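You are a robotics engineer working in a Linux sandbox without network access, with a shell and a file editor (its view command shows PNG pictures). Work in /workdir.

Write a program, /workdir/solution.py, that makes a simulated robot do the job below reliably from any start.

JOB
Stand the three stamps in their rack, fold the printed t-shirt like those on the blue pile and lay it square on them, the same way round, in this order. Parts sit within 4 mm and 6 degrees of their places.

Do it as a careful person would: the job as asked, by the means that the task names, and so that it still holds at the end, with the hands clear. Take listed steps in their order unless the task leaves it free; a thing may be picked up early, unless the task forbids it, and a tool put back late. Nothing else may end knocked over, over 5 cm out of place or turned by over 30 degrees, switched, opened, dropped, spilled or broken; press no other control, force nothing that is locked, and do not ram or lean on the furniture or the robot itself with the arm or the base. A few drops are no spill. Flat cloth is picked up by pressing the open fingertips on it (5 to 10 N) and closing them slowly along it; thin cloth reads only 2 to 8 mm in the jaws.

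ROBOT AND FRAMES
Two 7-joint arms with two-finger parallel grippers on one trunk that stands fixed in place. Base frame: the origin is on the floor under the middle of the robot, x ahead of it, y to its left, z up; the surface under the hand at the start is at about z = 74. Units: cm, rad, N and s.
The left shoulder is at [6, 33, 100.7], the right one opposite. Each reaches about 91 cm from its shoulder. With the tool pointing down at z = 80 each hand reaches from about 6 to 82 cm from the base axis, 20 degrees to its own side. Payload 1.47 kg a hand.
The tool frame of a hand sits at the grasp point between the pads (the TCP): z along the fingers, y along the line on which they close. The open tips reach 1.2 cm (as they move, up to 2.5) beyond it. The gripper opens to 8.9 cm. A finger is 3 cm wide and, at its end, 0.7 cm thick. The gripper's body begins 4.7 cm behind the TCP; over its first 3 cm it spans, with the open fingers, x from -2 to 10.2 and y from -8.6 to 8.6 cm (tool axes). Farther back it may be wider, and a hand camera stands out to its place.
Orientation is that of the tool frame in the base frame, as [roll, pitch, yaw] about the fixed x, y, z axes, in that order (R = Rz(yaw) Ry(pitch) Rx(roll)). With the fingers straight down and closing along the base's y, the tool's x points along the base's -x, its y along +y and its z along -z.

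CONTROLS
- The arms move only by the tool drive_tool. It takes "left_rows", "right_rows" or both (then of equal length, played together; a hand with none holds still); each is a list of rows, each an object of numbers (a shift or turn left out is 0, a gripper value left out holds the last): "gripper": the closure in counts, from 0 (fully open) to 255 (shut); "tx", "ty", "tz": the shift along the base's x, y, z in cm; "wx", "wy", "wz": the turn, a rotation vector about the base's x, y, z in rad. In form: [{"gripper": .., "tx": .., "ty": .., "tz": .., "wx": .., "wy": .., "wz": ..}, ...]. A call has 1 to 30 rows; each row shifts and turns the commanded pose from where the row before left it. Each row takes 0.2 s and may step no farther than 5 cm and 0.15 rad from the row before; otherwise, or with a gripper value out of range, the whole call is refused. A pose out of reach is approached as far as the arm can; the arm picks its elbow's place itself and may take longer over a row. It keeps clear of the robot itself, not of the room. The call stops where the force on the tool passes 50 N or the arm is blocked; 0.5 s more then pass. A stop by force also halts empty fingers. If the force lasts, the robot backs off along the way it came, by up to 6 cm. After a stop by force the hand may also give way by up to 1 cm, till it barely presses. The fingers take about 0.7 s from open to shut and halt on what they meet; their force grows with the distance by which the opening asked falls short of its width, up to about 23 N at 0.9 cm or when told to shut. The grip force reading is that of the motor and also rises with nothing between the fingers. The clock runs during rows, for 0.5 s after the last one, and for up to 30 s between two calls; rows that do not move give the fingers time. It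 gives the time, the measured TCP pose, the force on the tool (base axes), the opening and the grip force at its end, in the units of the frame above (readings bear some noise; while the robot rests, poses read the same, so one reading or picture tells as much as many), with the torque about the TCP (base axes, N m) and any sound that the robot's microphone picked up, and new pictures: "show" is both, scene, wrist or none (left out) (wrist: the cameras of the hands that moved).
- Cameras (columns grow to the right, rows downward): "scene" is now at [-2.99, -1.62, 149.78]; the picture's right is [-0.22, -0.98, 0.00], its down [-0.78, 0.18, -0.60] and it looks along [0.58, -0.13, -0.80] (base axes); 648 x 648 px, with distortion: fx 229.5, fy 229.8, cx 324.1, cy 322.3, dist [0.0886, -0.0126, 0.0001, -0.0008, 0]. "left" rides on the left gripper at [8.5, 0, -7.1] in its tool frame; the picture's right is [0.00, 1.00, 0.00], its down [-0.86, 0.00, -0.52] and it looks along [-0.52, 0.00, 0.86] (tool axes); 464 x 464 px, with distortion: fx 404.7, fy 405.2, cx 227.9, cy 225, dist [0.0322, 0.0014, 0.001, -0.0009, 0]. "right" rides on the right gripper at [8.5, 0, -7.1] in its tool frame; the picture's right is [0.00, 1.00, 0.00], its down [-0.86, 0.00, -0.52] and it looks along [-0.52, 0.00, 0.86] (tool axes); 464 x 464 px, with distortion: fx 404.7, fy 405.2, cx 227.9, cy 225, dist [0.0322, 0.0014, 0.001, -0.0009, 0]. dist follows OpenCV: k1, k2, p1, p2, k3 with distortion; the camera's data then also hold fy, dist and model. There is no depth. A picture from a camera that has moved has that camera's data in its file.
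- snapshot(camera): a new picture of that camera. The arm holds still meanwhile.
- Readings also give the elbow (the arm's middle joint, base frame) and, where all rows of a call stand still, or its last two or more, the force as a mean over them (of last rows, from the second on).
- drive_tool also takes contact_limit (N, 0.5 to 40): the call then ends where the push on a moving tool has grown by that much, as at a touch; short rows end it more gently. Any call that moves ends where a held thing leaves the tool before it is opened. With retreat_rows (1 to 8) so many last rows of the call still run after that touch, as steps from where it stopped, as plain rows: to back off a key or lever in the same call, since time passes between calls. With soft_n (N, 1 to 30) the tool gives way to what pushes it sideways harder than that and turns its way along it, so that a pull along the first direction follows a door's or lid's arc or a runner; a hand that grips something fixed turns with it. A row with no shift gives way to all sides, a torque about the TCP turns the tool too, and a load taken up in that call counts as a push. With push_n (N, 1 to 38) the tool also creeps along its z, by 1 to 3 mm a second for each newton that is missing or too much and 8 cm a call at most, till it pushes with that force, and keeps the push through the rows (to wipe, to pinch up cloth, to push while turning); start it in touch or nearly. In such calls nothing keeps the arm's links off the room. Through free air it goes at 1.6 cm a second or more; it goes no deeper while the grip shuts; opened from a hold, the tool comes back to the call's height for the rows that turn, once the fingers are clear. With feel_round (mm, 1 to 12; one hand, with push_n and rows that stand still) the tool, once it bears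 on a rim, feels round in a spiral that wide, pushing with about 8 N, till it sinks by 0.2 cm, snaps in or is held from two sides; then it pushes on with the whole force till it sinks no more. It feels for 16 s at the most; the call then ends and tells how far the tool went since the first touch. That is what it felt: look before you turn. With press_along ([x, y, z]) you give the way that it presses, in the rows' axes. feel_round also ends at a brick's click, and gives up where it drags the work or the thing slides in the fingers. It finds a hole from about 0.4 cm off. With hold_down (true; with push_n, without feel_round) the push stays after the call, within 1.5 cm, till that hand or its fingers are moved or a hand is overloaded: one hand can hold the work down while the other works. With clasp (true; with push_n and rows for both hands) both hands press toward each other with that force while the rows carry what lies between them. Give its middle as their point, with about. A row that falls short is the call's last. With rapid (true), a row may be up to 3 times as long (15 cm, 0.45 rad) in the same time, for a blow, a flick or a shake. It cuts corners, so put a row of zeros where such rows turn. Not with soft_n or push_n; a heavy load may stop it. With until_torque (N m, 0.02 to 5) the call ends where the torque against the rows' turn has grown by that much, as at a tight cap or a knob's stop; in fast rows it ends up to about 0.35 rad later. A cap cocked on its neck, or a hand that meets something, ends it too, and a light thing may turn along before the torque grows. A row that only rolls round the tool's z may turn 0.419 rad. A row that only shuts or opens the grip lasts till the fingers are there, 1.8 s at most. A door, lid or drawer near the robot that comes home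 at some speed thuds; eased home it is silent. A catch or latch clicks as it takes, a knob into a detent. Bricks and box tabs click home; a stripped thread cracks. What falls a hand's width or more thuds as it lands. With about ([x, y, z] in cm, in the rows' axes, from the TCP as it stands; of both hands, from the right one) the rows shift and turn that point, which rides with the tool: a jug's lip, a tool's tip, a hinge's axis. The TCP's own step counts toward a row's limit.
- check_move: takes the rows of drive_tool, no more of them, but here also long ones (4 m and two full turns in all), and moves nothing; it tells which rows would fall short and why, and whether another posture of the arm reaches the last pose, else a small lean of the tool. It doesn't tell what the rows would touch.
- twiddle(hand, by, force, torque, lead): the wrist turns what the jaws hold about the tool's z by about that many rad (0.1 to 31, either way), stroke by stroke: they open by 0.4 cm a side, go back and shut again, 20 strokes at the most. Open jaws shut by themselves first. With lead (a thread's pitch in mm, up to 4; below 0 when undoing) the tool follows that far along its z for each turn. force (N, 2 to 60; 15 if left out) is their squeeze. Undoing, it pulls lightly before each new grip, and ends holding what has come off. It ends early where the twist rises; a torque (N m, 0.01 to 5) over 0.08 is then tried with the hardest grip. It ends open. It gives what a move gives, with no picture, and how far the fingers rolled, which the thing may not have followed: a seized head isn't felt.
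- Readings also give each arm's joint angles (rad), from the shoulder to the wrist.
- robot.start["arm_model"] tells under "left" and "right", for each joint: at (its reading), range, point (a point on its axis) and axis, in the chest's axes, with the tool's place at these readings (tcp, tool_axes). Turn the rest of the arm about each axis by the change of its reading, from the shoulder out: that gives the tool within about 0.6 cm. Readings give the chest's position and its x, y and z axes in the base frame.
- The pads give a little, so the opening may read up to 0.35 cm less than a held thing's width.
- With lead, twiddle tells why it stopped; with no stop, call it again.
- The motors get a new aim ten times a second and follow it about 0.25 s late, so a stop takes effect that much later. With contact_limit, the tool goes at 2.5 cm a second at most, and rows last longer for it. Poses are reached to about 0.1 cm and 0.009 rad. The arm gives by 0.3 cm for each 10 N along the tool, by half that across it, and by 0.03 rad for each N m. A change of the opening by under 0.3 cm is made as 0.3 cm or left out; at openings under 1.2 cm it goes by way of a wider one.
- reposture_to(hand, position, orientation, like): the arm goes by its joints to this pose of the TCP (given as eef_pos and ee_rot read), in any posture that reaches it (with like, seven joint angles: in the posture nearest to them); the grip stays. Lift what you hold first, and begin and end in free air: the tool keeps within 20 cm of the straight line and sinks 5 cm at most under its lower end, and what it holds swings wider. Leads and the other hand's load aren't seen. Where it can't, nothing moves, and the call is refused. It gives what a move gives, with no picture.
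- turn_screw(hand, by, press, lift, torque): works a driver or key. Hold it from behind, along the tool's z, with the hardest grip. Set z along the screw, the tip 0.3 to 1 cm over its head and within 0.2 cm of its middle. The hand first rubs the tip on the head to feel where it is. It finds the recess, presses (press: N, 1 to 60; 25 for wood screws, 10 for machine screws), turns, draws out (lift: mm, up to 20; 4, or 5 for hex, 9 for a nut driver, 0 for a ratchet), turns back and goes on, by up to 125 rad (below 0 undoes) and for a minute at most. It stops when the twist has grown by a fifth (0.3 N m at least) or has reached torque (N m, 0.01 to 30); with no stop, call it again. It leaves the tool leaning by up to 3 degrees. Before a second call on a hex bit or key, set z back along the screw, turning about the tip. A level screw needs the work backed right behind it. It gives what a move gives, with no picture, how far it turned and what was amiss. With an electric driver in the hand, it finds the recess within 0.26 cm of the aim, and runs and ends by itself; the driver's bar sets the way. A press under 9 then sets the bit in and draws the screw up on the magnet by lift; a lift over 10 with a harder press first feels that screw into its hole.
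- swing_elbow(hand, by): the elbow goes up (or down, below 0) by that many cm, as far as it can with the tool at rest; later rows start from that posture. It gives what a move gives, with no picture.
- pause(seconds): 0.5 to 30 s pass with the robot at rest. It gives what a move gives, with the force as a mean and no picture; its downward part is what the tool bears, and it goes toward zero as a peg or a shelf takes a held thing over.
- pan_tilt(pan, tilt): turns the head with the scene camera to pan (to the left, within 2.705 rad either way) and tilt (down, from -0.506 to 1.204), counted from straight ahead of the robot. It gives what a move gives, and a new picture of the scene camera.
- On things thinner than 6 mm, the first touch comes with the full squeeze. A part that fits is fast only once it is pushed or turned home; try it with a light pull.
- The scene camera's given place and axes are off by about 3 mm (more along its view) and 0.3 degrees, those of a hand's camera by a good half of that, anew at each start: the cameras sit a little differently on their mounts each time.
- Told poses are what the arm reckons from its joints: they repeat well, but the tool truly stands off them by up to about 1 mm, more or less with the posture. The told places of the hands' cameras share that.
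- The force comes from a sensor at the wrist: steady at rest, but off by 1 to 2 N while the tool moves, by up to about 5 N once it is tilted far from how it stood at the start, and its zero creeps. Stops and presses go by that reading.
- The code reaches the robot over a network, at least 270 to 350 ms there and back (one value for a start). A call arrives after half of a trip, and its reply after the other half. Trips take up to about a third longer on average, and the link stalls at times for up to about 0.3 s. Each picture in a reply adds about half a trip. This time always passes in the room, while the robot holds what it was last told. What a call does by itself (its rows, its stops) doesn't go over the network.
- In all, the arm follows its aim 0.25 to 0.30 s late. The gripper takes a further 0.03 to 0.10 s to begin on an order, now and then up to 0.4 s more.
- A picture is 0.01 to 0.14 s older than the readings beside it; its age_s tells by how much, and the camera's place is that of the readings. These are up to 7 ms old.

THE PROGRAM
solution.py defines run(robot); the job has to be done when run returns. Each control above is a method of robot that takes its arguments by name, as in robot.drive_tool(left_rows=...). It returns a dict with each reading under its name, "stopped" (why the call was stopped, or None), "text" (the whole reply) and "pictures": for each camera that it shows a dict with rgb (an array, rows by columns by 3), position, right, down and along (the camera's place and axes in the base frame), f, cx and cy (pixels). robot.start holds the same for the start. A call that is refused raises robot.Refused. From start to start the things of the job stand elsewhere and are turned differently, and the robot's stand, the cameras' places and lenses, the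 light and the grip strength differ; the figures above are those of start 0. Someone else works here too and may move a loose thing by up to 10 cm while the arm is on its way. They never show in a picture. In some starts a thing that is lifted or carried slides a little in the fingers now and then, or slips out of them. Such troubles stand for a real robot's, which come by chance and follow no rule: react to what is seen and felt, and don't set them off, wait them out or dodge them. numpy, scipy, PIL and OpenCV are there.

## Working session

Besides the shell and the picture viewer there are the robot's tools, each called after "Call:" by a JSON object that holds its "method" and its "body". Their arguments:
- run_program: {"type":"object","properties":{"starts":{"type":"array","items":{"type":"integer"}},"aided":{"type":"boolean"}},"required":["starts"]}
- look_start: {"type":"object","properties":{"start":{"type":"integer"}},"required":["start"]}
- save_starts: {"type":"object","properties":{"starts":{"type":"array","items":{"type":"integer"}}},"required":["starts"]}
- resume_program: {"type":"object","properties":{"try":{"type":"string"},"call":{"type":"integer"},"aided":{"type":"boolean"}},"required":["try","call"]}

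Start 0 reads:
t: 0.0
left_eef_pos: [43.52, 23.71, 101.31]
left_ee_rot: [3.141, -0.002, 3.14]
left_wrist_force: [0.0, 0.0, 0.0]
left_ft_torque: [0.0, 0.0, 0.0]
left_gripper_width: 8.89
left_gripper_force: 0.0
left_joint angles: [1.316, -0.529, -0.887, 2.199, -0.415, 1.321, -2.531]
left_elbow: [6.89, 45.48, 127.7]
right_eef_pos: [43.96, -14.51, 106.82]
right_ee_rot: [-3.141, 0.003, 3.141]
right_wrist_force: [0.0, 0.0, 0.0]
right_ft_torque: [0.0, 0.0, 0.0]
right_gripper_width: 8.89
right_gripper_force: 0.0
right_joint angles: [1.513, -0.344, -0.897, 1.951, -0.271, 1.414, -2.452]
right_elbow: [9.7, -40.0, 129.4]
chest position: [-0.01, 0.01, 100.7]
chest axes: [[1.0, 0.0, 0.0], [0.0, 1.0, 0.0], [0.0, 0.0, 1.0]]
head pan, tilt: [-0.222, 0.93]
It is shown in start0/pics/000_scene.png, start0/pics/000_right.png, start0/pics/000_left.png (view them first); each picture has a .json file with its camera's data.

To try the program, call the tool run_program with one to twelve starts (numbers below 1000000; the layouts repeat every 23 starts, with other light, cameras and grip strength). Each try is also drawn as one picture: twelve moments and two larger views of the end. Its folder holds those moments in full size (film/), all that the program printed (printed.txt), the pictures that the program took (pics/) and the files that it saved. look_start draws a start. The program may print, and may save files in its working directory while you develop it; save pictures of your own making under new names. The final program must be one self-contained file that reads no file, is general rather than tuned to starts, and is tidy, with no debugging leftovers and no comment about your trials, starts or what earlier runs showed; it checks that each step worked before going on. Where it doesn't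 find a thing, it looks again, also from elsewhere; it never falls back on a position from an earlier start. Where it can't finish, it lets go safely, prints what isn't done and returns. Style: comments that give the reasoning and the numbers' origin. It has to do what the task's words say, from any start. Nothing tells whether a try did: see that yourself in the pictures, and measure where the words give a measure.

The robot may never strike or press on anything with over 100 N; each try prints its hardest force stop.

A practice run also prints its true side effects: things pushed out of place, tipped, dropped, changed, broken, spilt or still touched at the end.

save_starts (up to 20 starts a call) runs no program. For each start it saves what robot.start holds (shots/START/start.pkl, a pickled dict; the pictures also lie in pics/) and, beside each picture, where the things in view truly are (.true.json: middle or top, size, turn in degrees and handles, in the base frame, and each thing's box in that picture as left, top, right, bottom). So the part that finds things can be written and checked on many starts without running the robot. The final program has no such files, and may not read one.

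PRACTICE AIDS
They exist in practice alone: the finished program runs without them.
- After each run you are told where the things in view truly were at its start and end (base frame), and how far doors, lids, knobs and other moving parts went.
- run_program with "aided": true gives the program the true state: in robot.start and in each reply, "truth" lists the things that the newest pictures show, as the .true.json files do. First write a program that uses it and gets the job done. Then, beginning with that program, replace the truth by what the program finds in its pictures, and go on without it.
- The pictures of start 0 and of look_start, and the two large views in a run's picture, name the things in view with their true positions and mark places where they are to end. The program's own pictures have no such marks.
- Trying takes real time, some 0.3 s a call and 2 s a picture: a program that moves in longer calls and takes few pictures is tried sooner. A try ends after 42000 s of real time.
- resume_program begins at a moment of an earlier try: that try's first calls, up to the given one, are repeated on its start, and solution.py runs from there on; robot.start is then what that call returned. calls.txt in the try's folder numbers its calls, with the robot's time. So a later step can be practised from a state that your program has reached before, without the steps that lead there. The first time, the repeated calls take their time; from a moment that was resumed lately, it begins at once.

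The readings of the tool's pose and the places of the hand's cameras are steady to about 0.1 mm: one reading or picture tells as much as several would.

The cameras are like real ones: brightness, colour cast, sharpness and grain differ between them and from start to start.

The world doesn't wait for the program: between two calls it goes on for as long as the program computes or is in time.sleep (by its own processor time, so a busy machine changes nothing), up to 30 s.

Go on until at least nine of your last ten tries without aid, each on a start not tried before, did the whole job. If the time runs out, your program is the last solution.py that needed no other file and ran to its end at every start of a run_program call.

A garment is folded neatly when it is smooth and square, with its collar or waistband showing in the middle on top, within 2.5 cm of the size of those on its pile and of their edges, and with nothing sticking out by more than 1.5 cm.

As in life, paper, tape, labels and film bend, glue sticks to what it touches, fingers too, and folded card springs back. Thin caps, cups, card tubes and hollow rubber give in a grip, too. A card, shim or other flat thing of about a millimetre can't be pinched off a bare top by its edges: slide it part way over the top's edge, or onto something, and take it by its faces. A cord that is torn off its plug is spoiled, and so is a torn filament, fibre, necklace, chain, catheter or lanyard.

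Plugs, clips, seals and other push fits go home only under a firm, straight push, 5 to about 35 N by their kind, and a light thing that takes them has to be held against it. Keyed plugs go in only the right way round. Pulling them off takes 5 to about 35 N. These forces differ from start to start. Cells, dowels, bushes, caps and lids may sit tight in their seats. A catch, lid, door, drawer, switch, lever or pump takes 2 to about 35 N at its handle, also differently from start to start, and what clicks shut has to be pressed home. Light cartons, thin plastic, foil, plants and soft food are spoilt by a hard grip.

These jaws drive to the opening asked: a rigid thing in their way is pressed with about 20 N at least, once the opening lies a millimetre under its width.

```bash
cd /workdir; ls -laR . | head -50; cat start0/pics/*.json; nproc; free -g; python3 -V
```

```text
.:
total 16
drwxr-xr-x  4 agent agent 4096 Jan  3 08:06 .
drwxr-xr-x 22 root  root  4096 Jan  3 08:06 ..
drwxr-xr-x  2 agent agent 4096 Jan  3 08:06 pics
drwxr-xr-x  3 agent agent 4096 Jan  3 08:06 start0

./pics:
total 8
drwxr-xr-x 2 agent agent 4096 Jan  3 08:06 .
drwxr-xr-x 4 agent agent 4096 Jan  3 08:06 ..

./start0:
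total 12
drwxr-xr-x 3 agent agent 4096 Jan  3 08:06 .
drwxr-xr-x 4 agent agent 4096 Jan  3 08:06 ..
drwxr-xr-x 2 agent agent 4096 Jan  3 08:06 pics

./start0/pics:
total 1184
drwxr-xr-x 2 agent agent   4096 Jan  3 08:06 .
drwxr-xr-x 3 agent agent   4096 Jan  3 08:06 ..
-rw-r--r-- 1 agent agent    267 Jan  1  1970 000_left.json
-rw-r--r-- 1 agent agent 304640 Jan  1  1970 000_left.png
-rw-r--r-- 1 agent agent    268 Jan  1  1970 000_right.json
-rw-r--r-- 1 agent agent 276765 Jan  1  1970 000_right.png
-rw-r--r-- 1 agent agent    276 Jan  1  1970 000_scene.json
-rw-r--r-- 1 agent agent 603870 Jan  1  1970 000_scene.png
{"position": [35.08, 23.8, 108.41], "right": [0.001, 1.0, 0.0008], "down": [0.8564, -0.0012, 0.5163], "along": [0.5163, 0.0001, -0.8564], "f": 404.7, "cx": 227.9, "cy": 225.0, "fy": 405.2, "dist": [0.0322, 0.0014, 0.001, -0.0009, 0], "model": "radial", "age_s": 0.03}{"position": [35.36, -14.43, 113.74], "right": [-0.0, 1.0, 0.0004], "down": [0.8543, -0.0001, 0.5198], "along": [0.5198, 0.0003, -0.8543], "f": 404.7, "cx": 227.9, "cy": 225.0, "fy": 405.2, "dist": [0.0322, 0.0014, 0.001, -0.0009, 0], "model": "radial", "age_s": 0.04}{"position": [-2.99, -1.62, 149.78], "right": [-0.2191, -0.9757, 0.0], "down": [-0.7824, 0.1757, -0.5975], "along": [0.5829, -0.1309, -0.8019], "f": 229.5, "cx": 324.1, "cy": 322.3, "fy": 229.8, "dist": [0.0886, -0.0126, 0.0001, -0.0008, 0], "model": "radial", "age_s": 0.026}2
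               total        used        free      shared  buff/cache   available
Mem:               3           0           3           0           0           3
Swap:              0           0           0
Python 3.13.15
```

View /workdir/start0/pics/000_scene.png

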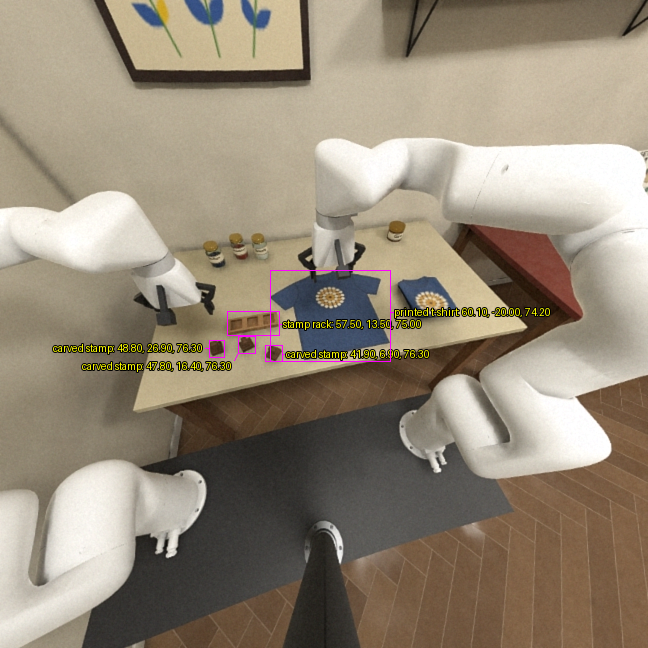

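View /workdir/start0/pics/000_right.png

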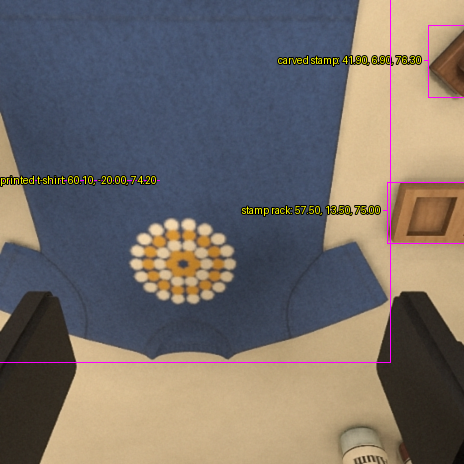

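View /workdir/start0/pics/000_left.png

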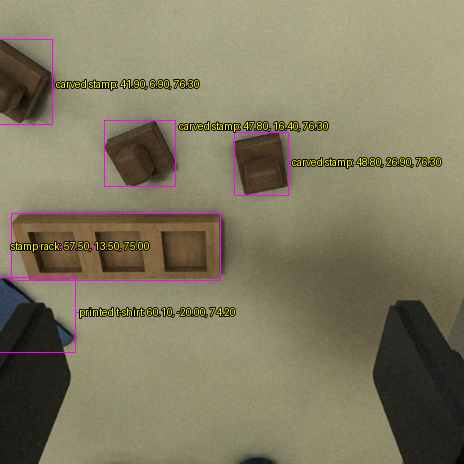

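Call:
{"method": "save_starts", "body": {"starts": [0,1,2,3,4,5,6,7,8,9,10,11]}}

```text
shots/0: start.pkl, pics/000_scene.true.json, pics/000_right.true.json, pics/000_left.true.json
shots/1: start.pkl, pics/000_scene.true.json, pics/000_right.true.json, pics/000_left.true.json
shots/2: start.pkl, pics/000_scene.true.json, pics/000_right.true.json, pics/000_left.true.json
shots/3: start.pkl, pics/000_scene.true.json, pics/000_right.true.json, pics/000_left.true.json
shots/4: start.pkl, pics/000_scene.true.json, pics/000_right.true.json, pics/000_left.true.json
shots/5: start.pkl, pics/000_scene.true.json, pics/000_right.true.json, pics/000_left.true.json
shots/6: start.pkl, pics/000_scene.true.json, pics/000_right.true.json, pics/000_left.true.json
shots/7: start.pkl, pics/000_scene.true.json, pics/000_right.true.json, pics/000_left.true.json
shots/8: start.pkl, pics/000_scene.true.json, pics/000_right.true.json, pics/000_left.true.json
shots/9: start.pkl, pics/000_scene.true.json, pics/000_right.true.json, pics/000_left.true.json
shots/10: start.pkl, pics/000_scene.true.json, pics/000_right.true.json, pics/000_left.true.json
shots/11: start.pkl, pics/000_scene.true.json, pics/000_right.true.json, pics/000_left.true.json
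```

Call:
{"method": "look_start", "body": {"start": 1}}

```text
t: 0.0
left_eef_pos: [49.49, 43.7, 98.45]
left_ee_rot: [-3.14, 0.0, 3.142]
left_wrist_force: [0.0, 0.0, 0.0]
left_ft_torque: [0.0, 0.0, 0.0]
left_gripper_width: 8.87
left_gripper_force: 0.1
left_joint angles: [-1.63, -0.33, 1.264, 2.07, 0.34, 1.196, 2.628]
left_elbow: [11.48, 25.3, 128.89]
right_eef_pos: [52.43, -8.33, 102.01]
right_ee_rot: [3.142, 0.0, -3.141]
right_wrist_force: [0.0, 0.0, 0.0]
right_ft_torque: [0.0, 0.0, 0.0]
right_gripper_width: 8.87
right_gripper_force: 0.0
right_joint angles: [0.063, 0.182, 0.469, 1.688, -0.084, 1.293, -2.594]
right_elbow: [15.71, -30.0, 128.71]
chest position: [-0.0, -0.01, 100.7]
chest axes: [[1.0, 0.0, 0.0], [0.0, 1.0, 0.0], [0.0, 0.0, 1.0]]
head pan, tilt: [0.035, 0.972]
pictures: runs/002_start1/pics/000_scene.png, runs/002_start1/pics/000_right.png, runs/002_start1/pics/000_left.png
```

Call:
{"method": "save_starts", "body": {"starts": [12,13,14,15,16,17,18,19,20,21,22]}}

```text
shots/12: start.pkl, pics/000_scene.true.json, pics/000_right.true.json, pics/000_left.true.json
shots/13: start.pkl, pics/000_scene.true.json, pics/000_right.true.json, pics/000_left.true.json
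shots/14: start.pkl, pics/000_scene.true.json, pics/000_right.true.json, pics/000_left.true.json
shots/15: start.pkl, pics/000_scene.true.json, pics/000_right.true.json, pics/000_left.true.json
shots/16: start.pkl, pics/000_scene.true.json, pics/000_right.true.json, pics/000_left.true.json
shots/17: start.pkl, pics/000_scene.true.json, pics/000_right.true.json, pics/000_left.true.json
shots/18: start.pkl, pics/000_scene.true.json, pics/000_right.true.json, pics/000_left.true.json
shots/19: start.pkl, pics/000_scene.true.json, pics/000_right.true.json, pics/000_left.true.json
shots/20: start.pkl, pics/000_scene.true.json, pics/000_right.true.json, pics/000_left.true.json
shots/21: start.pkl, pics/000_scene.true.json, pics/000_right.true.json, pics/000_left.true.json
shots/22: start.pkl, pics/000_scene.true.json, pics/000_right.true.json, pics/000_left.true.json
```

```bash
cd /workdir; ls -R shots/0; cat shots/0/pics/*.true.json; python3 -c "
import pickle
d=pickle.load(open('shots/0/start.pkl','rb'))
for k,v in d.items():
    if k=='pictures':
        for c,p in v.items(): print(c,{a:(b if a!='rgb' else b.shape) for a,b in p.items()})
    else: print(k,':',v)
"; pip list 2>/dev/null
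```

```text
shots/0:
pics
start.pkl

shots/0/pics:
000_left.json
000_left.png
000_left.true.json
000_right.json
000_right.png
000_right.true.json
000_scene.json
000_scene.png
000_scene.true.json
{"time_s": 0.0, "things": [{"name": "stamp rack", "centre": [57.5, 13.5, 75.0], "size": [6.6, 19.2, 2.0], "yaw": 180.0, "tilt": 0, "foot_top_z": [74.0, 76.0], "box": [11, 213, 220, 280]}, {"name": "carved stamp", "centre": [41.9, 6.9, 76.3], "size": [4.6, 4.0, 4.6], "yaw": 143.0, "tilt": 0, "foot_top_z": [74.0, 78.6], "box": [-14, 39, 52, 124]}, {"name": "carved stamp", "centre": [48.8, 26.9, 76.3], "size": [4.6, 4.0, 4.6], "yaw": -168.0, "tilt": 0, "foot_top_z": [74.0, 78.6], "box": [234, 132, 288, 195]}, {"name": "carved stamp", "centre": [47.8, 16.4, 76.3], "size": [4.6, 4.0, 4.6], "yaw": 112.0, "tilt": 0, "foot_top_z": [74.0, 78.6], "box": [104, 120, 175, 186]}, {"name": "printed t-shirt", "centre": [60.1, -20.0, 74.2], "corners": [[71.6, 5.2, 74.3], [37.0, -3.3, 74.2], [37.0, -36.6, 74.2], [71.6, -45.2, 74.3]], "top_z": 74.8, "own_corners": [[37.0, -3.3, 74.2], [37.0, -36.6, 74.2], [71.6, -45.2, 74.3], [71.6, 5.2, 74.3]], "lies_open": 1.0, "neck": [80.4, -20.0, 74.2], "box": [-13, 277, 75, 352]}]}{"time_s": 0.0, "things": [{"name": "stamp rack", "centre": [57.5, 13.5, 75.0], "size": [6.6, 19.2, 2.0], "yaw": 180.0, "tilt": 0, "foot_top_z": [74.0, 76.0], "box": [387, 182, 467, 243]}, {"name": "carved stamp", "centre": [41.9, 6.9, 76.3], "size": [4.6, 4.0, 4.6], "yaw": 143.0, "tilt": 0, "foot_top_z": [74.0, 78.6], "box": [428, 25, 469, 97]}, {"name": "carved stamp", "centre": [48.8, 26.9, 76.3], "size": [4.6, 4.0, 4.6], "yaw": -168.0, "tilt": 0, "foot_top_z": [74.0, 78.6]}, {"name": "carved stamp", "centre": [47.8, 16.4, 76.3], "size": [4.6, 4.0, 4.6], "yaw": 112.0, "tilt": 0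, "foot_top_z": [74.0, 78.6]}, {"name": "printed t-shirt", "centre": [60.1, -20.0, 74.2], "corners": [[71.6, 5.2, 74.3], [37.0, -3.3, 74.2], [37.0, -36.6, 74.2], [71.6, -45.2, 74.3]], "top_z": 74.8, "own_corners": [[37.0, -3.3, 74.2], [37.0, -36.6, 74.2], [71.6, -45.2, 74.3], [71.6, 5.2, 74.3]], "lies_open": 1.0, "neck": [80.4, -20.0, 74.2], "box": [-14, -5, 390, 362]}]}{"time_s": 0.0, "things": [{"name": "stamp rack", "centre": [57.5, 13.5, 75.0], "size": [6.6, 19.2, 2.0], "yaw": 180.0, "tilt": 0, "foot_top_z": [74.0, 76.0], "box": [227, 311, 279, 335]}, {"name": "carved stamp", "centre": [41.9, 6.9, 76.3], "size": [4.6, 4.0, 4.6], "yaw": 143.0, "tilt": 0, "foot_top_z": [74.0, 78.6], "box": [265, 345, 282, 361]}, {"name": "carved stamp", "centre": [48.8, 26.9, 76.3], "size": [4.6, 4.0, 4.6], "yaw": -168.0, "tilt": 0, "foot_top_z": [74.0, 78.6], "box": [209, 340, 224, 357]}, {"name": "carved stamp", "centre": [47.8, 16.4, 76.3], "size": [4.6, 4.0, 4.6], "yaw": 112.0, "tilt": 0, "foot_top_z": [74.0, 78.6], "box": [238, 336, 255, 353]}, {"name": "printed t-shirt", "centre": [60.1, -20.0, 74.2], "corners": [[71.6, 5.2, 74.3], [37.0, -3.3, 74.2], [37.0, -36.6, 74.2], [71.6, -45.2, 74.3]], "top_z": 74.8, "own_corners": [[37.0, -3.3, 74.2], [37.0, -36.6, 74.2], [71.6, -45.2, 74.3], [71.6, 5.2, 74.3]], "lies_open": 1.0, "neck": [80.4, -20.0, 74.2], "box": [270, 270, 390, 361]}]}stopped : None
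text : t: 0.0
left_eef_pos: [43.52, 23.71, 101.31]
left_ee_rot: [3.141, -0.002, 3.14]
left_wrist_force: [0.0, 0.0, 0.0]
left_ft_torque: [0.0, 0.0, 0.0]
left_gripper_width: 8.89
left_gripper_force: 0.0
left_joint angles: [1.316, -0.529, -0.887, 2.199, -0.415, 1.321, -2.531]
left_elbow: [6.89, 45.48, 127.7]
right_eef_pos: [43.96, -14.51, 106.82]
right_ee_rot: [-3.141, 0.003, 3.141]
right_wrist_force: [0.0, 0.0, 0.0]
right_ft_torque: [0.0, 0.0, 0.0]
right_gripper_width: 8.89
right_gripper_force: 0.0
right_joint angles: [1.513, -0.344, -0.897, 1.951, -0.271, 1.414, -2.452]
right_elbow: [9.7, -40.0, 129.4]
chest position: [-0.01, 0.01, 100.7]
chest axes: [[1.0, 0.0, 0.0], [0.0, 1.0, 0.0], [0.0, 0.0, 1.0]]
head pan, tilt: [-0.222, 0.93]
t : 0.0
left_eef_pos : [43.52, 23.71, 101.31]
left_ee_rot : [3.141, -0.002, 3.14]
left_wrist_force : [0.0, 0.0, 0.0]
left_ft_torque : [0.0, 0.0, 0.0]
left_gripper_width : 8.89
left_gripper_force : 0.0
left_joint angles : [1.316, -0.529, -0.887, 2.199, -0.415, 1.321, -2.531]
left_elbow : [6.89, 45.48, 127.7]
right_eef_pos : [43.96, -14.51, 106.82]
right_ee_rot : [-3.141, 0.003, 3.141]
right_wrist_force : [0.0, 0.0, 0.0]
right_ft_torque : [0.0, 0.0, 0.0]
right_gripper_width : 8.89
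right_gripper_force : 0.0
right_joint angles : [1.513, -0.344, -0.897, 1.951, -0.271, 1.414, -2.452]
right_elbow : [9.7, -40.0, 129.4]
chest position : [-0.01, 0.01, 100.7]
chest axes : [[1.0, 0.0, 0.0], [0.0, 1.0, 0.0], [0.0, 0.0, 1.0]]
head pan, tilt : [-0.222, 0.93]
scene {'position': array([ -2.99,  -1.62, 149.78]), 'right': array([-0.2191, -0.9757,  0.    ]), 'down': array([-0.7824,  0.1757, -0.5975]), 'along': array([ 0.5829, -0.1309, -0.8019]), 'f': 229.5, 'cx': 324.1, 'cy': 322.3, 'fy': 229.8, 'dist': array([ 0.0886, -0.0126,  0.0001, -0.0008,  0.    ]), 'model': 'radial', 'age_s': 0.026, 'rgb': (648, 648, 3)}
right {'position': array([ 35.36, -14.43, 113.74]), 'right': array([-0.e+00,  1.e+00,  4.e-04]), 'down': array([ 8.543e-01, -1.000e-04,  5.198e-01]), 'along': array([ 5.198e-01,  3.000e-04, -8.543e-01]), 'f': 404.7, 'cx': 227.9, 'cy': 225.0, 'fy': 405.2, 'dist': array([ 0.0322,  0.0014,  0.001 , -0.0009,  0.    ]), 'model': 'radial', 'age_s': 0.04, 'rgb': (464, 464, 3)}
left {'position': array([ 35.08,  23.8 , 108.41]), 'right': array([1.e-03, 1.e+00, 8.e-04]), 'down': array([ 0.8564, -0.0012,  0.5163]), 'along': array([ 5.163e-01,  1.000e-04, -8.564e-01]), 'f': 404.7, 'cx': 227.9, 'cy': 225.0, 'fy': 405.2, 'dist': array([ 0.0322,  0.0014,  0.001 , -0.0009,  0.    ]), 'model': 'radial', 'age_s': 0.03, 'rgb': (464, 464, 3)}
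arm_model : {'left': {'at': [1.31668, -0.52849, -0.8868, 2.19842, -0.41504, 1.32087, -2.5309], 'range': [[-3.05433, 3.05433], [-2.02458, 2.05949], [-3.05433, 3.05433], [-0.05236, 3.15905], [-3.05433, 3.05433], [-1.65806, 3.10669], [-3.05433, 3.05433]], 'point': [[6.0, 33.0, 0.0], [6.0, 33.0, 0.0], [2.28, 47.3, 25.3], [6.94, 45.55, 26.98], [37.34, 28.04, 25.31], [37.34, 28.04, 25.31], [43.54, 23.68, 15.59]], 'axis': [[0.0, 0.0, -1.0], [0.9679, 0.2515, 0.0], [0.1268, -0.488, -0.8636], [0.4433, 0.8067, -0.3908], [-0.7927, 0.5563, 0.2492], [0.5744, 0.8186, -0.0004], [0.0018, -0.0008, 1.0]], 'slides': [False, False, False, False, False, False, False], 'tcp': [43.51, 23.69, 0.61], 'tool_axes': [[-1.0, 0.0011, 0.0018], [0.0011, 1.0, 0.0007], [-0.0018, 0.0008, -1.0]]}, 'right': {'at': [1.51355, -0.34348, -0.8964, 1.95093, -0.27105, 1.41372, -2.45236], 'range': [[-3.05433, 3.05433], [-2.02458, 2.05949], [-3.05433, 3.05433], [-0.05236, 3.15905], [-3.05433, 3.05433], [-1.65806, 3.10669], [-3.05433, 3.05433]], 'point': [[6.0, -33.0, 0.0], [6.0, -33.0, 0.0], [5.44, -42.85, 27.59], [9.71, -40.0, 28.69], [38.02, -19.34, 30.8], [38.02, -19.34, 30.8], [43.91, -14.5, 21.12]], 'axis': [[0.0, 0.0, 1.0], [-0.9984, 0.0572, 0.0], [-0.0193, -0.3362, 0.9416], [-0.5814, 0.7699, 0.263], [0.7625, 0.6284, -0.1541], [-0.6362, 0.7715, -0.0017], [0.0029, 0.0003, -1.0]], 'slides': [False, False, False, False, False, False, False], 'tcp': [43.96, -14.5, 6.14], 'tool_axes': [[-1.0, -0.0004, -0.0029], [-0.0004, 1.0, 0.0003], [0.0029, 0.0003, -1.0]]}}
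```

View /workdir/runs/002_start1/pics/000_scene.png

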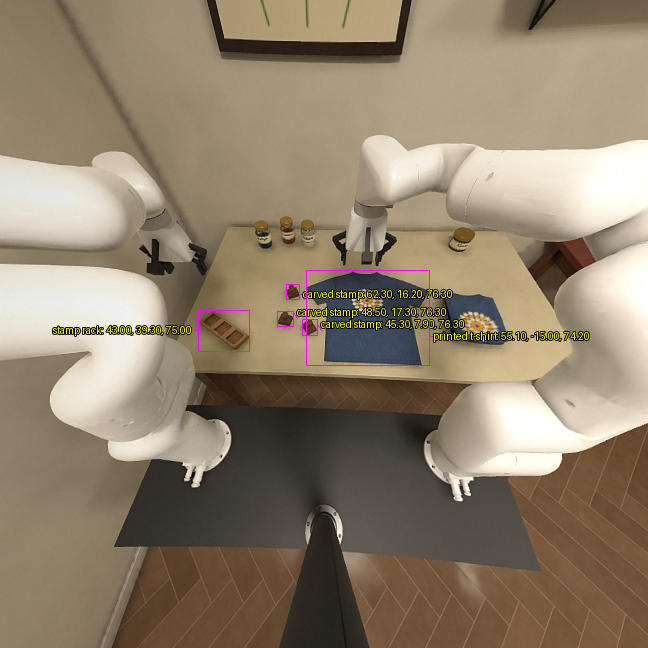

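```bash
cd /workdir; mkdir -p dev; cat > dev/util.py <<'E'
import numpy as np, cv2, pickle, json, glob
def load(s): return pickle.load(open(f'/workdir/shots/{s}/start.pkl','rb'))
def truth(s):
    T={}
    out=[]
    for c in ['scene','left','right']:
        for t in json.load(open(f'/workdir/shots/{s}/pics/000_{c}.true.json'))['things']:
            k=(t['name'],tuple(t['centre']))
            if k not in T: T[k]=t
    return list(T.values())
def loadpic(path):
    p=json.load(open(path.replace('.png','.json')))
    p={k:(np.array(v) if isinstance(v,list) else v) for k,v in p.items()}
    p['rgb']=cv2.imread(path)[:,:,::-1].copy()
    return p
def project(p,P):
    P=np.asarray(P,float)-p['position']
    z=P@p['along']; x=P@p['right']/z; y=P@p['down']/z
    k1,k2,p1,p2,k3=p['dist']; r2=x*x+y*y
    g=1+k1*r2+k2*r2*r2+k3*r2**3
    xd=x*g+2*p1*x*y+p2*(r2+2*x*x); yd=y*g+p1*(r2+2*y*y)+2*p2*x*y
    uv=np.stack([p['f']*xd+p['cx'],p['fy']*yd+p['cy']],-1)
    uv[(z<=0)|(r2>4)]=-1000
    return uv
def ortho(p,x0,x1,y0,y1,z,s):
    xs=x1-(np.arange(int((x1-x0)*s))+.5)/s; ys=y1-(np.arange(int((y1-y0)*s))+.5)/s
    X,Y=np.meshgrid(xs,ys,indexing='ij')
    uv=project(p,np.stack([X,Y,np.full_like(X,z)],-1)).astype(np.float32)
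    return cv2.remap(p['rgb'],uv[...,0],uv[...,1],cv2.INTER_CUBIC)
def save(n,im): cv2.imwrite(n,np.ascontiguousarray(im[:,:,::-1]) if im.ndim==3 else im)
def grid(ims,n):
    ims=list(ims)
    while len(ims)%n: ims.append(np.zeros_like(ims[0]))
    return np.vstack([np.hstack(ims[i:i+n]) for i in range(0,len(ims),n)])
E
cd dev; python3 -c "
from util import *
ims=[]
for s in range(23):
    d=load(s)
    im=ortho(d['pictures']['scene'],15,110,-95,75,74,3)
    cv2.putText(im,str(s),(5,20),0,.7,(255,0,0),2)
    ims.append(im)
    print(s,d['left_eef_pos'],d['right_eef_pos'],d['left_joint angles'],d['right_joint angles'],d['head pan, tilt'],d['chest position'])
    for t in truth(s):
        print('   ',t['name'],t['centre'],t.get('size'),t.get('yaw'),t.get('tilt'),t.get('own_corners',''),t.get('neck',''))
save('a.png',grid(ims[:12],3)); save('b.png',grid(ims[12:],3))
"
```

```text
0 [43.52, 23.71, 101.31] [43.96, -14.51, 106.82] [1.316, -0.529, -0.887, 2.199, -0.415, 1.321, -2.531] [1.513, -0.344, -0.897, 1.951, -0.271, 1.414, -2.452] [-0.222, 0.93] [-0.01, 0.01, 100.7]
    stamp rack [57.5, 13.5, 75.0] [6.6, 19.2, 2.0] 180.0 0  
    carved stamp [41.9, 6.9, 76.3] [4.6, 4.0, 4.6] 143.0 0  
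    carved stamp [48.8, 26.9, 76.3] [4.6, 4.0, 4.6] -168.0 0  
    carved stamp [47.8, 16.4, 76.3] [4.6, 4.0, 4.6] 112.0 0  
    printed t-shirt [60.1, -20.0, 74.2] None None None [[37.0, -3.3, 74.2], [37.0, -36.6, 74.2], [71.6, -45.2, 74.3], [71.6, 5.2, 74.3]] [80.4, -20.0, 74.2]
1 [49.49, 43.7, 98.45] [52.43, -8.33, 102.01] [-1.63, -0.33, 1.264, 2.07, 0.34, 1.196, 2.628] [0.063, 0.182, 0.469, 1.688, -0.084, 1.293, -2.594] [0.035, 0.972] [-0.0, -0.01, 100.7]
    stamp rack [43.0, 39.3, 75.0] [6.6, 19.2, 2.0] 146.0 0  
    carved stamp [45.3, 7.9, 76.3] [4.6, 4.0, 4.6] -146.0 0  
    carved stamp [48.5, 17.3, 76.3] [4.6, 4.0, 4.6] -104.0 0  
    carved stamp [62.3, 16.2, 76.3] [4.6, 4.0, 4.6] -65.0 0  
    printed t-shirt [55.1, -15.0, 74.2] None None None [[32.0, 1.7, 74.2], [32.0, -31.6, 74.2], [66.6, -40.2, 74.3], [66.6, 10.2, 74.3]] [75.4, -15.0, 74.2]
2 [37.87, 26.64, 108.5] [44.65, -12.21, 98.6] [1.1, -0.688, -0.614, 2.166, -0.375, 1.567, -2.539] [0.641, -0.113, -0.141, 2.11, -0.017, 1.145, -2.634] [-0.028, 0.935] [0.01, 0.0, 100.7]
    stamp rack [73.5, 23.8, 75.0] [6.6, 19.2, 2.0] -161.0 0  
    carved stamp [58.0, 36.3, 76.3] [4.6, 4.0, 4.6] -142.0 0  
    carved stamp [43.6, 17.3, 76.3] [4.6, 4.0, 4.6] -40.0 0  
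    carved stamp [63.2, 20.9, 76.3] [4.6, 4.0, 4.6] 4.0 0  
    printed t-shirt [65.1, -15.0, 74.2] None None None [[42.0, 1.7, 74.2], [42.0, -31.6, 74.2], [76.6, -40.2, 74.3], [76.6, 10.2, 74.3]] [85.4, -15.0, 74.2]
    folded blue t-shirt [56.2, -48.6, 77.1] [18.9, 22.9, 2.1] -95.0 0  
3 [38.39, 25.73, 107.93] [45.15, -10.15, 98.44] [1.429, -0.84, -0.768, 2.149, -0.548, 1.655, -2.335] [0.517, -0.065, 0.012, 2.063, 0.0, 1.143, -2.615] [-0.129, 0.991] [-0.0, 0.0, 100.68]
    stamp rack [66.5, 21.9, 75.0] [6.6, 19.2, 2.0] -172.0 0  
    carved stamp [53.7, 10.3, 76.3] [4.6, 4.0, 4.6] 59.0 0  
    carved stamp [51.5, 27.2, 76.3] [4.6, 4.0, 4.6] 165.0 0  
    carved stamp [43.0, 14.1, 76.3] [4.6, 4.0, 4.6] -87.0 0  
    printed t-shirt [65.1, -15.0, 74.2] None None None [[42.0, 1.7, 74.2], [42.0, -31.6, 74.2], [76.6, -40.2, 74.3], [76.6, 10.2, 74.3]] [85.4, -15.0, 74.2]
4 [41.78, 19.83, 103.87] [43.78, -15.08, 102.27] [0.674, -0.344, -0.272, 2.166, -0.096, 1.311, -2.704] [1.454, -0.34, -0.885, 2.087, -0.274, 1.285, -2.464] [-0.105, 0.902] [0.01, 0.01, 100.71]
    stamp rack [65.5, 29.1, 75.0] [6.6, 19.2, 2.0] -174.0 0  
    carved stamp [44.8, 11.5, 76.3] [4.6, 4.0, 4.6] 112.0 0  
    carved stamp [55.7, -0.6, 76.3] [4.6, 4.0, 4.6] -89.0 0  
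    carved stamp [48.2, 4.2, 76.3] [4.6, 4.0, 4.6] -172.0 0  
    printed t-shirt [65.1, -25.0, 74.2] None None None [[42.0, -8.3, 74.2], [42.0, -41.6, 74.2], [76.6, -50.2, 74.3], [76.6, 0.2, 74.3]] [85.4, -25.0, 74.2]
5 [48.23, 36.08, 103.23] [46.21, -2.31, 100.08] [-1.028, -0.297, 0.845, 2.047, 0.229, 1.3, 2.873] [0.365, 0.106, 0.302, 1.822, -0.033, 1.22, -2.464] [0.033, 0.969] [-0.01, 0.01, 100.7]
    stamp rack [73.0, 28.8, 75.0] [6.6, 19.2, 2.0] 97.0 0  
    carved stamp [49.8, 31.0, 76.3] [4.6, 4.0, 4.6] -42.0 0  
    carved stamp [47.8, 14.5, 76.3] [4.6, 4.0, 4.6] -64.0 0  
    carved stamp [58.1, 35.7, 76.3] [4.6, 4.0, 4.6] -4.0 0  
    printed t-shirt [65.1, -10.0, 74.2] None None None [[42.0, 6.7, 74.2], [42.0, -26.6, 74.2], [76.6, -35.2, 74.3], [76.6, 15.2, 74.3]] [85.4, -10.0, 74.2]
6 [40.93, 21.57, 109.01] [43.74, -15.11, 102.73] [0.925, -0.429, -0.476, 2.051, -0.192, 1.48, -2.635] [1.452, -0.344, -0.88, 2.077, -0.274, 1.299, -2.464] [-0.209, 0.712] [-0.02, 0.0, 100.7]
    stamp rack [71.0, 27.4, 75.0] [6.6, 19.2, 2.0] -111.0 0  
    carved stamp [70.2, 15.3, 76.3] [4.6, 4.0, 4.6] 98.0 0  
    carved stamp [57.0, 2.0, 76.3] [4.6, 4.0, 4.6] -91.0 0  
    carved stamp [51.9, 19.0, 76.3] [4.6, 4.0, 4.6] -20.0 0  
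    printed t-shirt [65.1, -20.0, 74.2] None None None [[42.0, -3.3, 74.2], [42.0, -36.6, 74.2], [76.6, -45.2, 74.3], [76.6, 5.2, 74.3]] [85.4, -20.0, 74.2]
7 [38.34, 7.98, 108.82] [39.78, -23.8, 109.0] [0.695, -0.234, -0.031, 1.939, -0.007, 1.436, -2.477] [1.347, -0.674, -0.744, 2.08, -0.438, 1.588, -2.424] [-0.307, 0.969] [-0.01, -0.01, 100.69]
    stamp rack [54.9, 11.7, 75.0] [6.6, 19.2, 2.0] -85.0 0  
    carved stamp [38.0, 11.6, 76.3] [4.6, 4.0, 4.6] -103.0 0  
    carved stamp [40.2, -4.3, 76.3] [4.6, 4.0, 4.6] 2.0 0  
    carved stamp [51.1, -10.3, 76.3] [4.6, 4.0, 4.6] -4.0 0  
    printed t-shirt [60.1, -30.0, 74.2] None None None [[37.0, -13.3, 74.2], [37.0, -46.6, 74.2], [71.6, -55.2, 74.3], [71.6, -4.8, 74.3]] [80.4, -30.0, 74.2]
8 [38.06, 26.35, 108.97] [44.65, -11.98, 100.69] [0.894, -0.597, -0.487, 2.152, -0.265, 1.534, -2.648] [0.698, -0.124, -0.19, 2.059, -0.024, 1.204, -2.625] [-0.147, 1.049] [0.01, 0.0, 100.7]
    stamp rack [45.6, 27.4, 75.0] [6.6, 19.2, 2.0] -86.0 0  
    carved stamp [43.1, 6.3, 76.3] [4.6, 4.0, 4.6] 58.0 0  
    carved stamp [40.4, 15.7, 76.3] [4.6, 4.0, 4.6] -69.0 0  
    carved stamp [60.0, 15.8, 76.3] [4.6, 4.0, 4.6] 151.0 0  
    printed t-shirt [55.1, -20.0, 74.2] None None None [[32.0, -3.3, 74.2], [32.0, -36.6, 74.2], [66.6, -45.2, 74.3], [66.6, 5.2, 74.3]] [75.4, -20.0, 74.2]
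9 [38.92, 25.03, 104.95] [43.1, -16.81, 100.33] [0.614, -0.506, -0.297, 2.257, -0.143, 1.374, -2.761] [1.443, -0.41, -0.897, 2.175, -0.335, 1.25, -2.443] [-0.187, 0.991] [-0.01, 0.0, 100.71]
    stamp rack [62.5, 24.0, 75.0] [6.6, 19.2, 2.0] 95.0 0  
    carved stamp [47.7, 0.7, 76.3] [4.6, 4.0, 4.6] -170.0 0  
    carved stamp [70.3, 9.9, 76.3] [4.6, 4.0, 4.6] -106.0 0  
    carved stamp [46.3, 25.6, 76.3] [4.6, 4.0, 4.6] -16.0 0  
    printed t-shirt [65.1, -20.0, 74.2] None None None [[42.0, -3.3, 74.2], [42.0, -36.6, 74.2], [76.6, -45.2, 74.3], [76.6, 5.2, 74.3]] [85.4, -20.0, 74.2]
10 [43.95, 25.03, 98.6] [45.82, -6.64, 100.9] [1.278, -0.51, -0.918, 2.26, -0.422, 1.237, -2.569] [0.517, 0.002, 0.068, 1.918, 0.0, 1.223, -2.557] [-0.096, 0.946] [-0.01, -0.01, 100.72]
    stamp rack [59.4, 32.5, 75.0] [6.6, 19.2, 2.0] 93.0 0  
    carved stamp [55.1, 8.2, 76.3] [4.6, 4.0, 4.6] -180.0 0  
    carved stamp [63.7, 22.2, 76.3] [4.6, 4.0, 4.6] -40.0 0  
    carved stamp [44.8, 16.0, 76.3] [4.6, 4.0, 4.6] -17.0 0  
    printed t-shirt [60.1, -15.0, 74.2] None None None [[37.0, 1.7, 74.2], [37.0, -31.6, 74.2], [71.6, -40.2, 74.3], [71.6, 10.2, 74.3]] [80.4, -15.0, 74.2]
11 [56.43, 22.92, 99.56] [48.94, -22.11, 99.02] [2.14, -0.668, -1.588, 1.759, -0.679, 1.412, -2.468] [1.321, -0.201, -1.007, 2.084, -0.183, 1.171, -2.745] [-0.133, 0.937] [-0.0, 0.01, 100.72]
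    stamp rack [74.0, 19.0, 75.0] [6.6, 19.2, 2.0] 53.0 0  
    carved stamp [49.0, -3.5, 76.3] [4.6, 4.0, 4.6] -133.0 0  
    carved stamp [57.9, 0.8, 76.3] [4.6, 4.0, 4.6] 102.0 0  
    carved stamp [68.4, -9.0, 76.3] [4.6, 4.0, 4.6] 162.0 0  
    printed t-shirt [70.1, -30.0, 74.2] None None None [[47.0, -13.3, 74.2], [47.0, -46.6, 74.2], [81.6, -55.2, 74.3], [81.6, -4.8, 74.3]] [90.4, -30.0, 74.2]
12 [44.73, 11.91, 100.71] [43.15, -16.85, 105.27] [0.71, -0.12, -0.202, 2.056, -0.026, 1.206, -2.621] [1.478, -0.438, -0.878, 2.046, -0.339, 1.395, -2.429] [-0.269, 0.864] [-0.01, -0.01, 100.69]
    stamp rack [60.7, 19.5, 75.0] [6.6, 19.2, 2.0] -86.0 0  
    carved stamp [54.4, -5.2, 76.3] [4.6, 4.0, 4.6] 171.0 0  
    carved stamp [57.5, 3.8, 76.3] [4.6, 4.0, 4.6] -52.0 0  
    carved stamp [65.1, 4.8, 76.3] [4.6, 4.0, 4.6] 38.0 0  
    printed t-shirt [70.1, -30.0, 74.2] None None None [[47.0, -13.3, 74.2], [47.0, -46.6, 74.2], [81.6, -55.2, 74.3], [81.6, -4.8, 74.3]] [90.4, -30.0, 74.2]
13 [43.8, 14.93, 102.91] [47.26, -19.4, 98.33] [0.698, -0.208, -0.23, 2.077, -0.049, 1.267, -2.653] [1.353, -0.229, -0.963, 2.128, -0.206, 1.157, -2.658] [-0.284, 0.93] [0.01, -0.01, 100.7]
    stamp rack [67.7, 10.6, 75.0] [6.6, 19.2, 2.0] -88.0 0  
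    carved stamp [59.9, 20.1, 76.3] [4.6, 4.0, 4.6] -46.0 0  
    carved stamp [45.5, -6.5, 76.3] [4.6, 4.0, 4.6] 19.0 0  
    carved stamp [58.3, -0.7, 76.3] [4.6, 4.0, 4.6] -76.0 0  
    printed t-shirt [60.1, -30.0, 74.2] None None None [[37.0, -13.3, 74.2], [37.0, -46.6, 74.2], [71.6, -55.2, 74.3], [71.6, -4.8, 74.3]] [80.4, -30.0, 74.2]
14 [43.85, 15.01, 102.27] [42.24, -18.8, 100.71] [0.696, -0.204, -0.23, 2.091, -0.049, 1.25, -2.653] [1.417, -0.497, -0.878, 2.208, -0.393, 1.288, -2.424] [-0.215, 0.876] [0.01, 0.01, 100.71]
    stamp rack [62.9, 20.0, 75.0] [6.6, 19.2, 2.0] 112.0 0  
    carved stamp [47.5, 8.0, 76.3] [4.6, 4.0, 4.6] -3.0 0  
    carved stamp [64.9, -4.1, 76.3] [4.6, 4.0, 4.6] 113.0 0  
    carved stamp [54.3, -3.6, 76.3] [4.6, 4.0, 4.6] 10.0 0  
    printed t-shirt [70.1, -30.0, 74.2] None None None [[47.0, -13.3, 74.2], [47.0, -46.6, 74.2], [81.6, -55.2, 74.3], [81.6, -4.8, 74.3]] [90.4, -30.0, 74.2]
15 [45.48, 32.37, 101.61] [45.8, -6.75, 102.45] [1.159, -0.531, -0.942, 2.164, -0.433, 1.333, -2.744] [0.515, -0.007, 0.068, 1.881, 0.0, 1.265, -2.559] [0.063, 0.869] [-0.01, -0.0, 100.7]
    stamp rack [61.3, 36.8, 75.0] [6.6, 19.2, 2.0] -164.0 0  
    carved stamp [40.1, 34.1, 76.3] [4.6, 4.0, 4.6] -171.0 0  
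    carved stamp [52.4, 12.5, 76.3] [4.6, 4.0, 4.6] -74.0 0  
    carved stamp [33.6, 12.1, 76.3] [4.6, 4.0, 4.6] -55.0 0  
    printed t-shirt [55.1, -10.0, 74.2] None None None [[32.0, 6.7, 74.2], [32.0, -26.6, 74.2], [66.6, -35.2, 74.3], [66.6, 15.2, 74.3]] [75.4, -10.0, 74.2]
16 [40.04, 23.3, 106.98] [38.48, -7.3, 108.59] [1.346, -0.667, -0.764, 2.133, -0.442, 1.527, -2.421] [0.688, -0.216, -0.016, 1.929, -0.003, 1.429, -2.468] [-0.126, 0.922] [-0.0, 0.01, 100.69]
    stamp rack [68.9, 18.3, 75.0] [6.6, 19.2, 2.0] 54.0 0  
    carved stamp [49.3, 23.2, 76.3] [4.6, 4.0, 4.6] 99.0 0  
    carved stamp [41.3, 29.0, 76.3] [4.6, 4.0, 4.6] 113.0 0  
    carved stamp [42.4, 15.2, 76.3] [4.6, 4.0, 4.6] -172.0 0  
    printed t-shirt [60.1, -20.0, 74.2] None None None [[37.0, -3.3, 74.2], [37.0, -36.6, 74.2], [71.6, -45.2, 74.3], [71.6, 5.2, 74.3]] [80.4, -20.0, 74.2]
17 [39.12, 35.47, 106.98] [46.08, -4.1, 98.2] [1.009, -0.768, -0.731, 2.185, -0.482, 1.578, -2.712] [0.414, 0.073, 0.216, 1.913, -0.017, 1.157, -2.505] [0.005, 0.878] [-0.0, -0.0, 100.7]
    stamp rack [64.4, 28.6, 75.0] [6.6, 19.2, 2.0] -5.0 0  
    carved stamp [55.9, 32.5, 76.3] [4.6, 4.0, 4.6] -2.0 0  
    carved stamp [42.4, 20.5, 76.3] [4.6, 4.0, 4.6] 58.0 0  
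    carved stamp [54.0, 17.4, 76.3] [4.6, 4.0, 4.6] 122.0 0  
    printed t-shirt [65.1, -10.0, 74.2] None None None [[42.0, 6.7, 74.2], [42.0, -26.6, 74.2], [76.6, -35.2, 74.3], [76.6, 15.2, 74.3]] [85.4, -10.0, 74.2]
18 [36.74, 13.7, 108.17] [42.01, -19.5, 103.33] [1.068, -0.433, -0.4, 2.093, -0.164, 1.45, -2.417] [1.407, -0.529, -0.845, 2.155, -0.394, 1.37, -2.423] [-0.175, 0.937] [0.01, 0.02, 100.68]
    stamp rack [69.3, 17.2, 75.0] [6.6, 19.2, 2.0] -102.0 0  
    carved stamp [47.3, 26.8, 76.3] [4.6, 4.0, 4.6] 33.0 0  
    carved stamp [50.7, -2.2, 76.3] [4.6, 4.0, 4.6] -55.0 0  
    carved stamp [41.4, 2.5, 76.3] [4.6, 4.0, 4.6] -160.0 0  
    printed t-shirt [60.1, -25.0, 74.2] None None None [[37.0, -8.3, 74.2], [37.0, -41.6, 74.2], [71.6, -50.2, 74.3], [71.6, 0.2, 74.3]] [80.4, -25.0, 74.2]
19 [44.02, 21.62, 98.99] [43.33, -16.36, 107.07] [0.595, -0.269, -0.278, 2.243, -0.079, 1.159, -2.782] [1.484, -0.41, -0.869, 1.983, -0.312, 1.438, -2.44] [-0.11, 0.881] [-0.01, 0.03, 100.7]
    stamp rack [60.5, 28.7, 75.0] [6.6, 19.2, 2.0] 131.0 0  
    carved stamp [49.3, 2.3, 76.3] [4.6, 4.0, 4.6] 140.0 0  
    carved stamp [71.6, 10.0, 76.3] [4.6, 4.0, 4.6] -158.0 0  
    carved stamp [67.9, -2.6, 76.3] [4.6, 4.0, 4.6] 103.0 0  
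    printed t-shirt [70.1, -25.0, 74.2] None None None [[47.0, -8.3, 74.2], [47.0, -41.6, 74.2], [81.6, -50.2, 74.3], [81.6, 0.2, 74.3]] [90.4, -25.0, 74.2]
20 [47.98, 42.46, 99.04] [50.87, -2.69, 107.9] [-1.464, -0.365, 1.112, 2.117, 0.349, 1.213, 2.634] [0.257, 0.244, 0.403, 1.436, -0.096, 1.482, -2.484] [-0.031, 0.97] [0.0, -0.01, 100.7]
    stamp rack [65.5, 32.0, 75.0] [6.6, 19.2, 2.0] 27.0 0  
    carved stamp [38.5, 33.8, 76.3] [4.6, 4.0, 4.6] 22.0 0  
    carved stamp [53.2, 17.2, 76.3] [4.6, 4.0, 4.6] -131.0 0  
    carved stamp [42.7, 10.9, 76.3] [4.6, 4.0, 4.6] -99.0 0  
    printed t-shirt [60.1, -10.0, 74.2] None None None [[37.0, 6.7, 74.2], [37.0, -26.6, 74.2], [71.6, -35.2, 74.3], [71.6, 15.2, 74.3]] [80.4, -10.0, 74.2]
21 [41.05, 21.42, 109.03] [38.33, -7.97, 107.76] [1.175, -0.492, -0.649, 2.04, -0.29, 1.506, -2.536] [0.763, -0.239, -0.091, 1.974, -0.021, 1.405, -2.464] [-0.171, 0.977] [0.0, 0.0, 100.7]
    stamp rack [59.5, 24.6, 75.0] [6.6, 19.2, 2.0] -109.0 0  
    carved stamp [37.7, 18.2, 76.3] [4.6, 4.0, 4.6] 138.0 0  
    carved stamp [66.5, 11.3, 76.3] [4.6, 4.0, 4.6] -49.0 0  
    carved stamp [39.8, 5.5, 76.3] [4.6, 4.0, 4.6] 179.0 0  
    printed t-shirt [60.1, -20.0, 74.2] None None None [[37.0, -3.3, 74.2], [37.0, -36.6, 74.2], [71.6, -45.2, 74.3], [71.6, 5.2, 74.3]] [80.4, -20.0, 74.2]
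22 [38.94, 24.96, 107.44] [42.62, -17.9, 108.1] [0.609, -0.497, -0.283, 2.18, -0.134, 1.443, -2.765] [1.452, -0.464, -0.834, 1.988, -0.339, 1.485, -2.438] [-0.201, 0.937] [-0.0, -0.0, 100.71]
    stamp rack [62.8, 26.8, 75.0] [6.6, 19.2, 2.0] -74.0 0  
    carved stamp [60.0, 6.9, 76.3] [4.6, 4.0, 4.6] 127.0 0  
    carved stamp [51.1, 5.1, 76.3] [4.6, 4.0, 4.6] -57.0 0  
    carved stamp [41.7, 3.8, 76.3] [4.6, 4.0, 4.6] 88.0 0  
    printed t-shirt [60.1, -20.0, 74.2] None None None [[37.0, -3.3, 74.2], [37.0, -36.6, 74.2], [71.6, -45.2, 74.3], [71.6, 5.2, 74.3]] [80.4, -20.0, 74.2]
```

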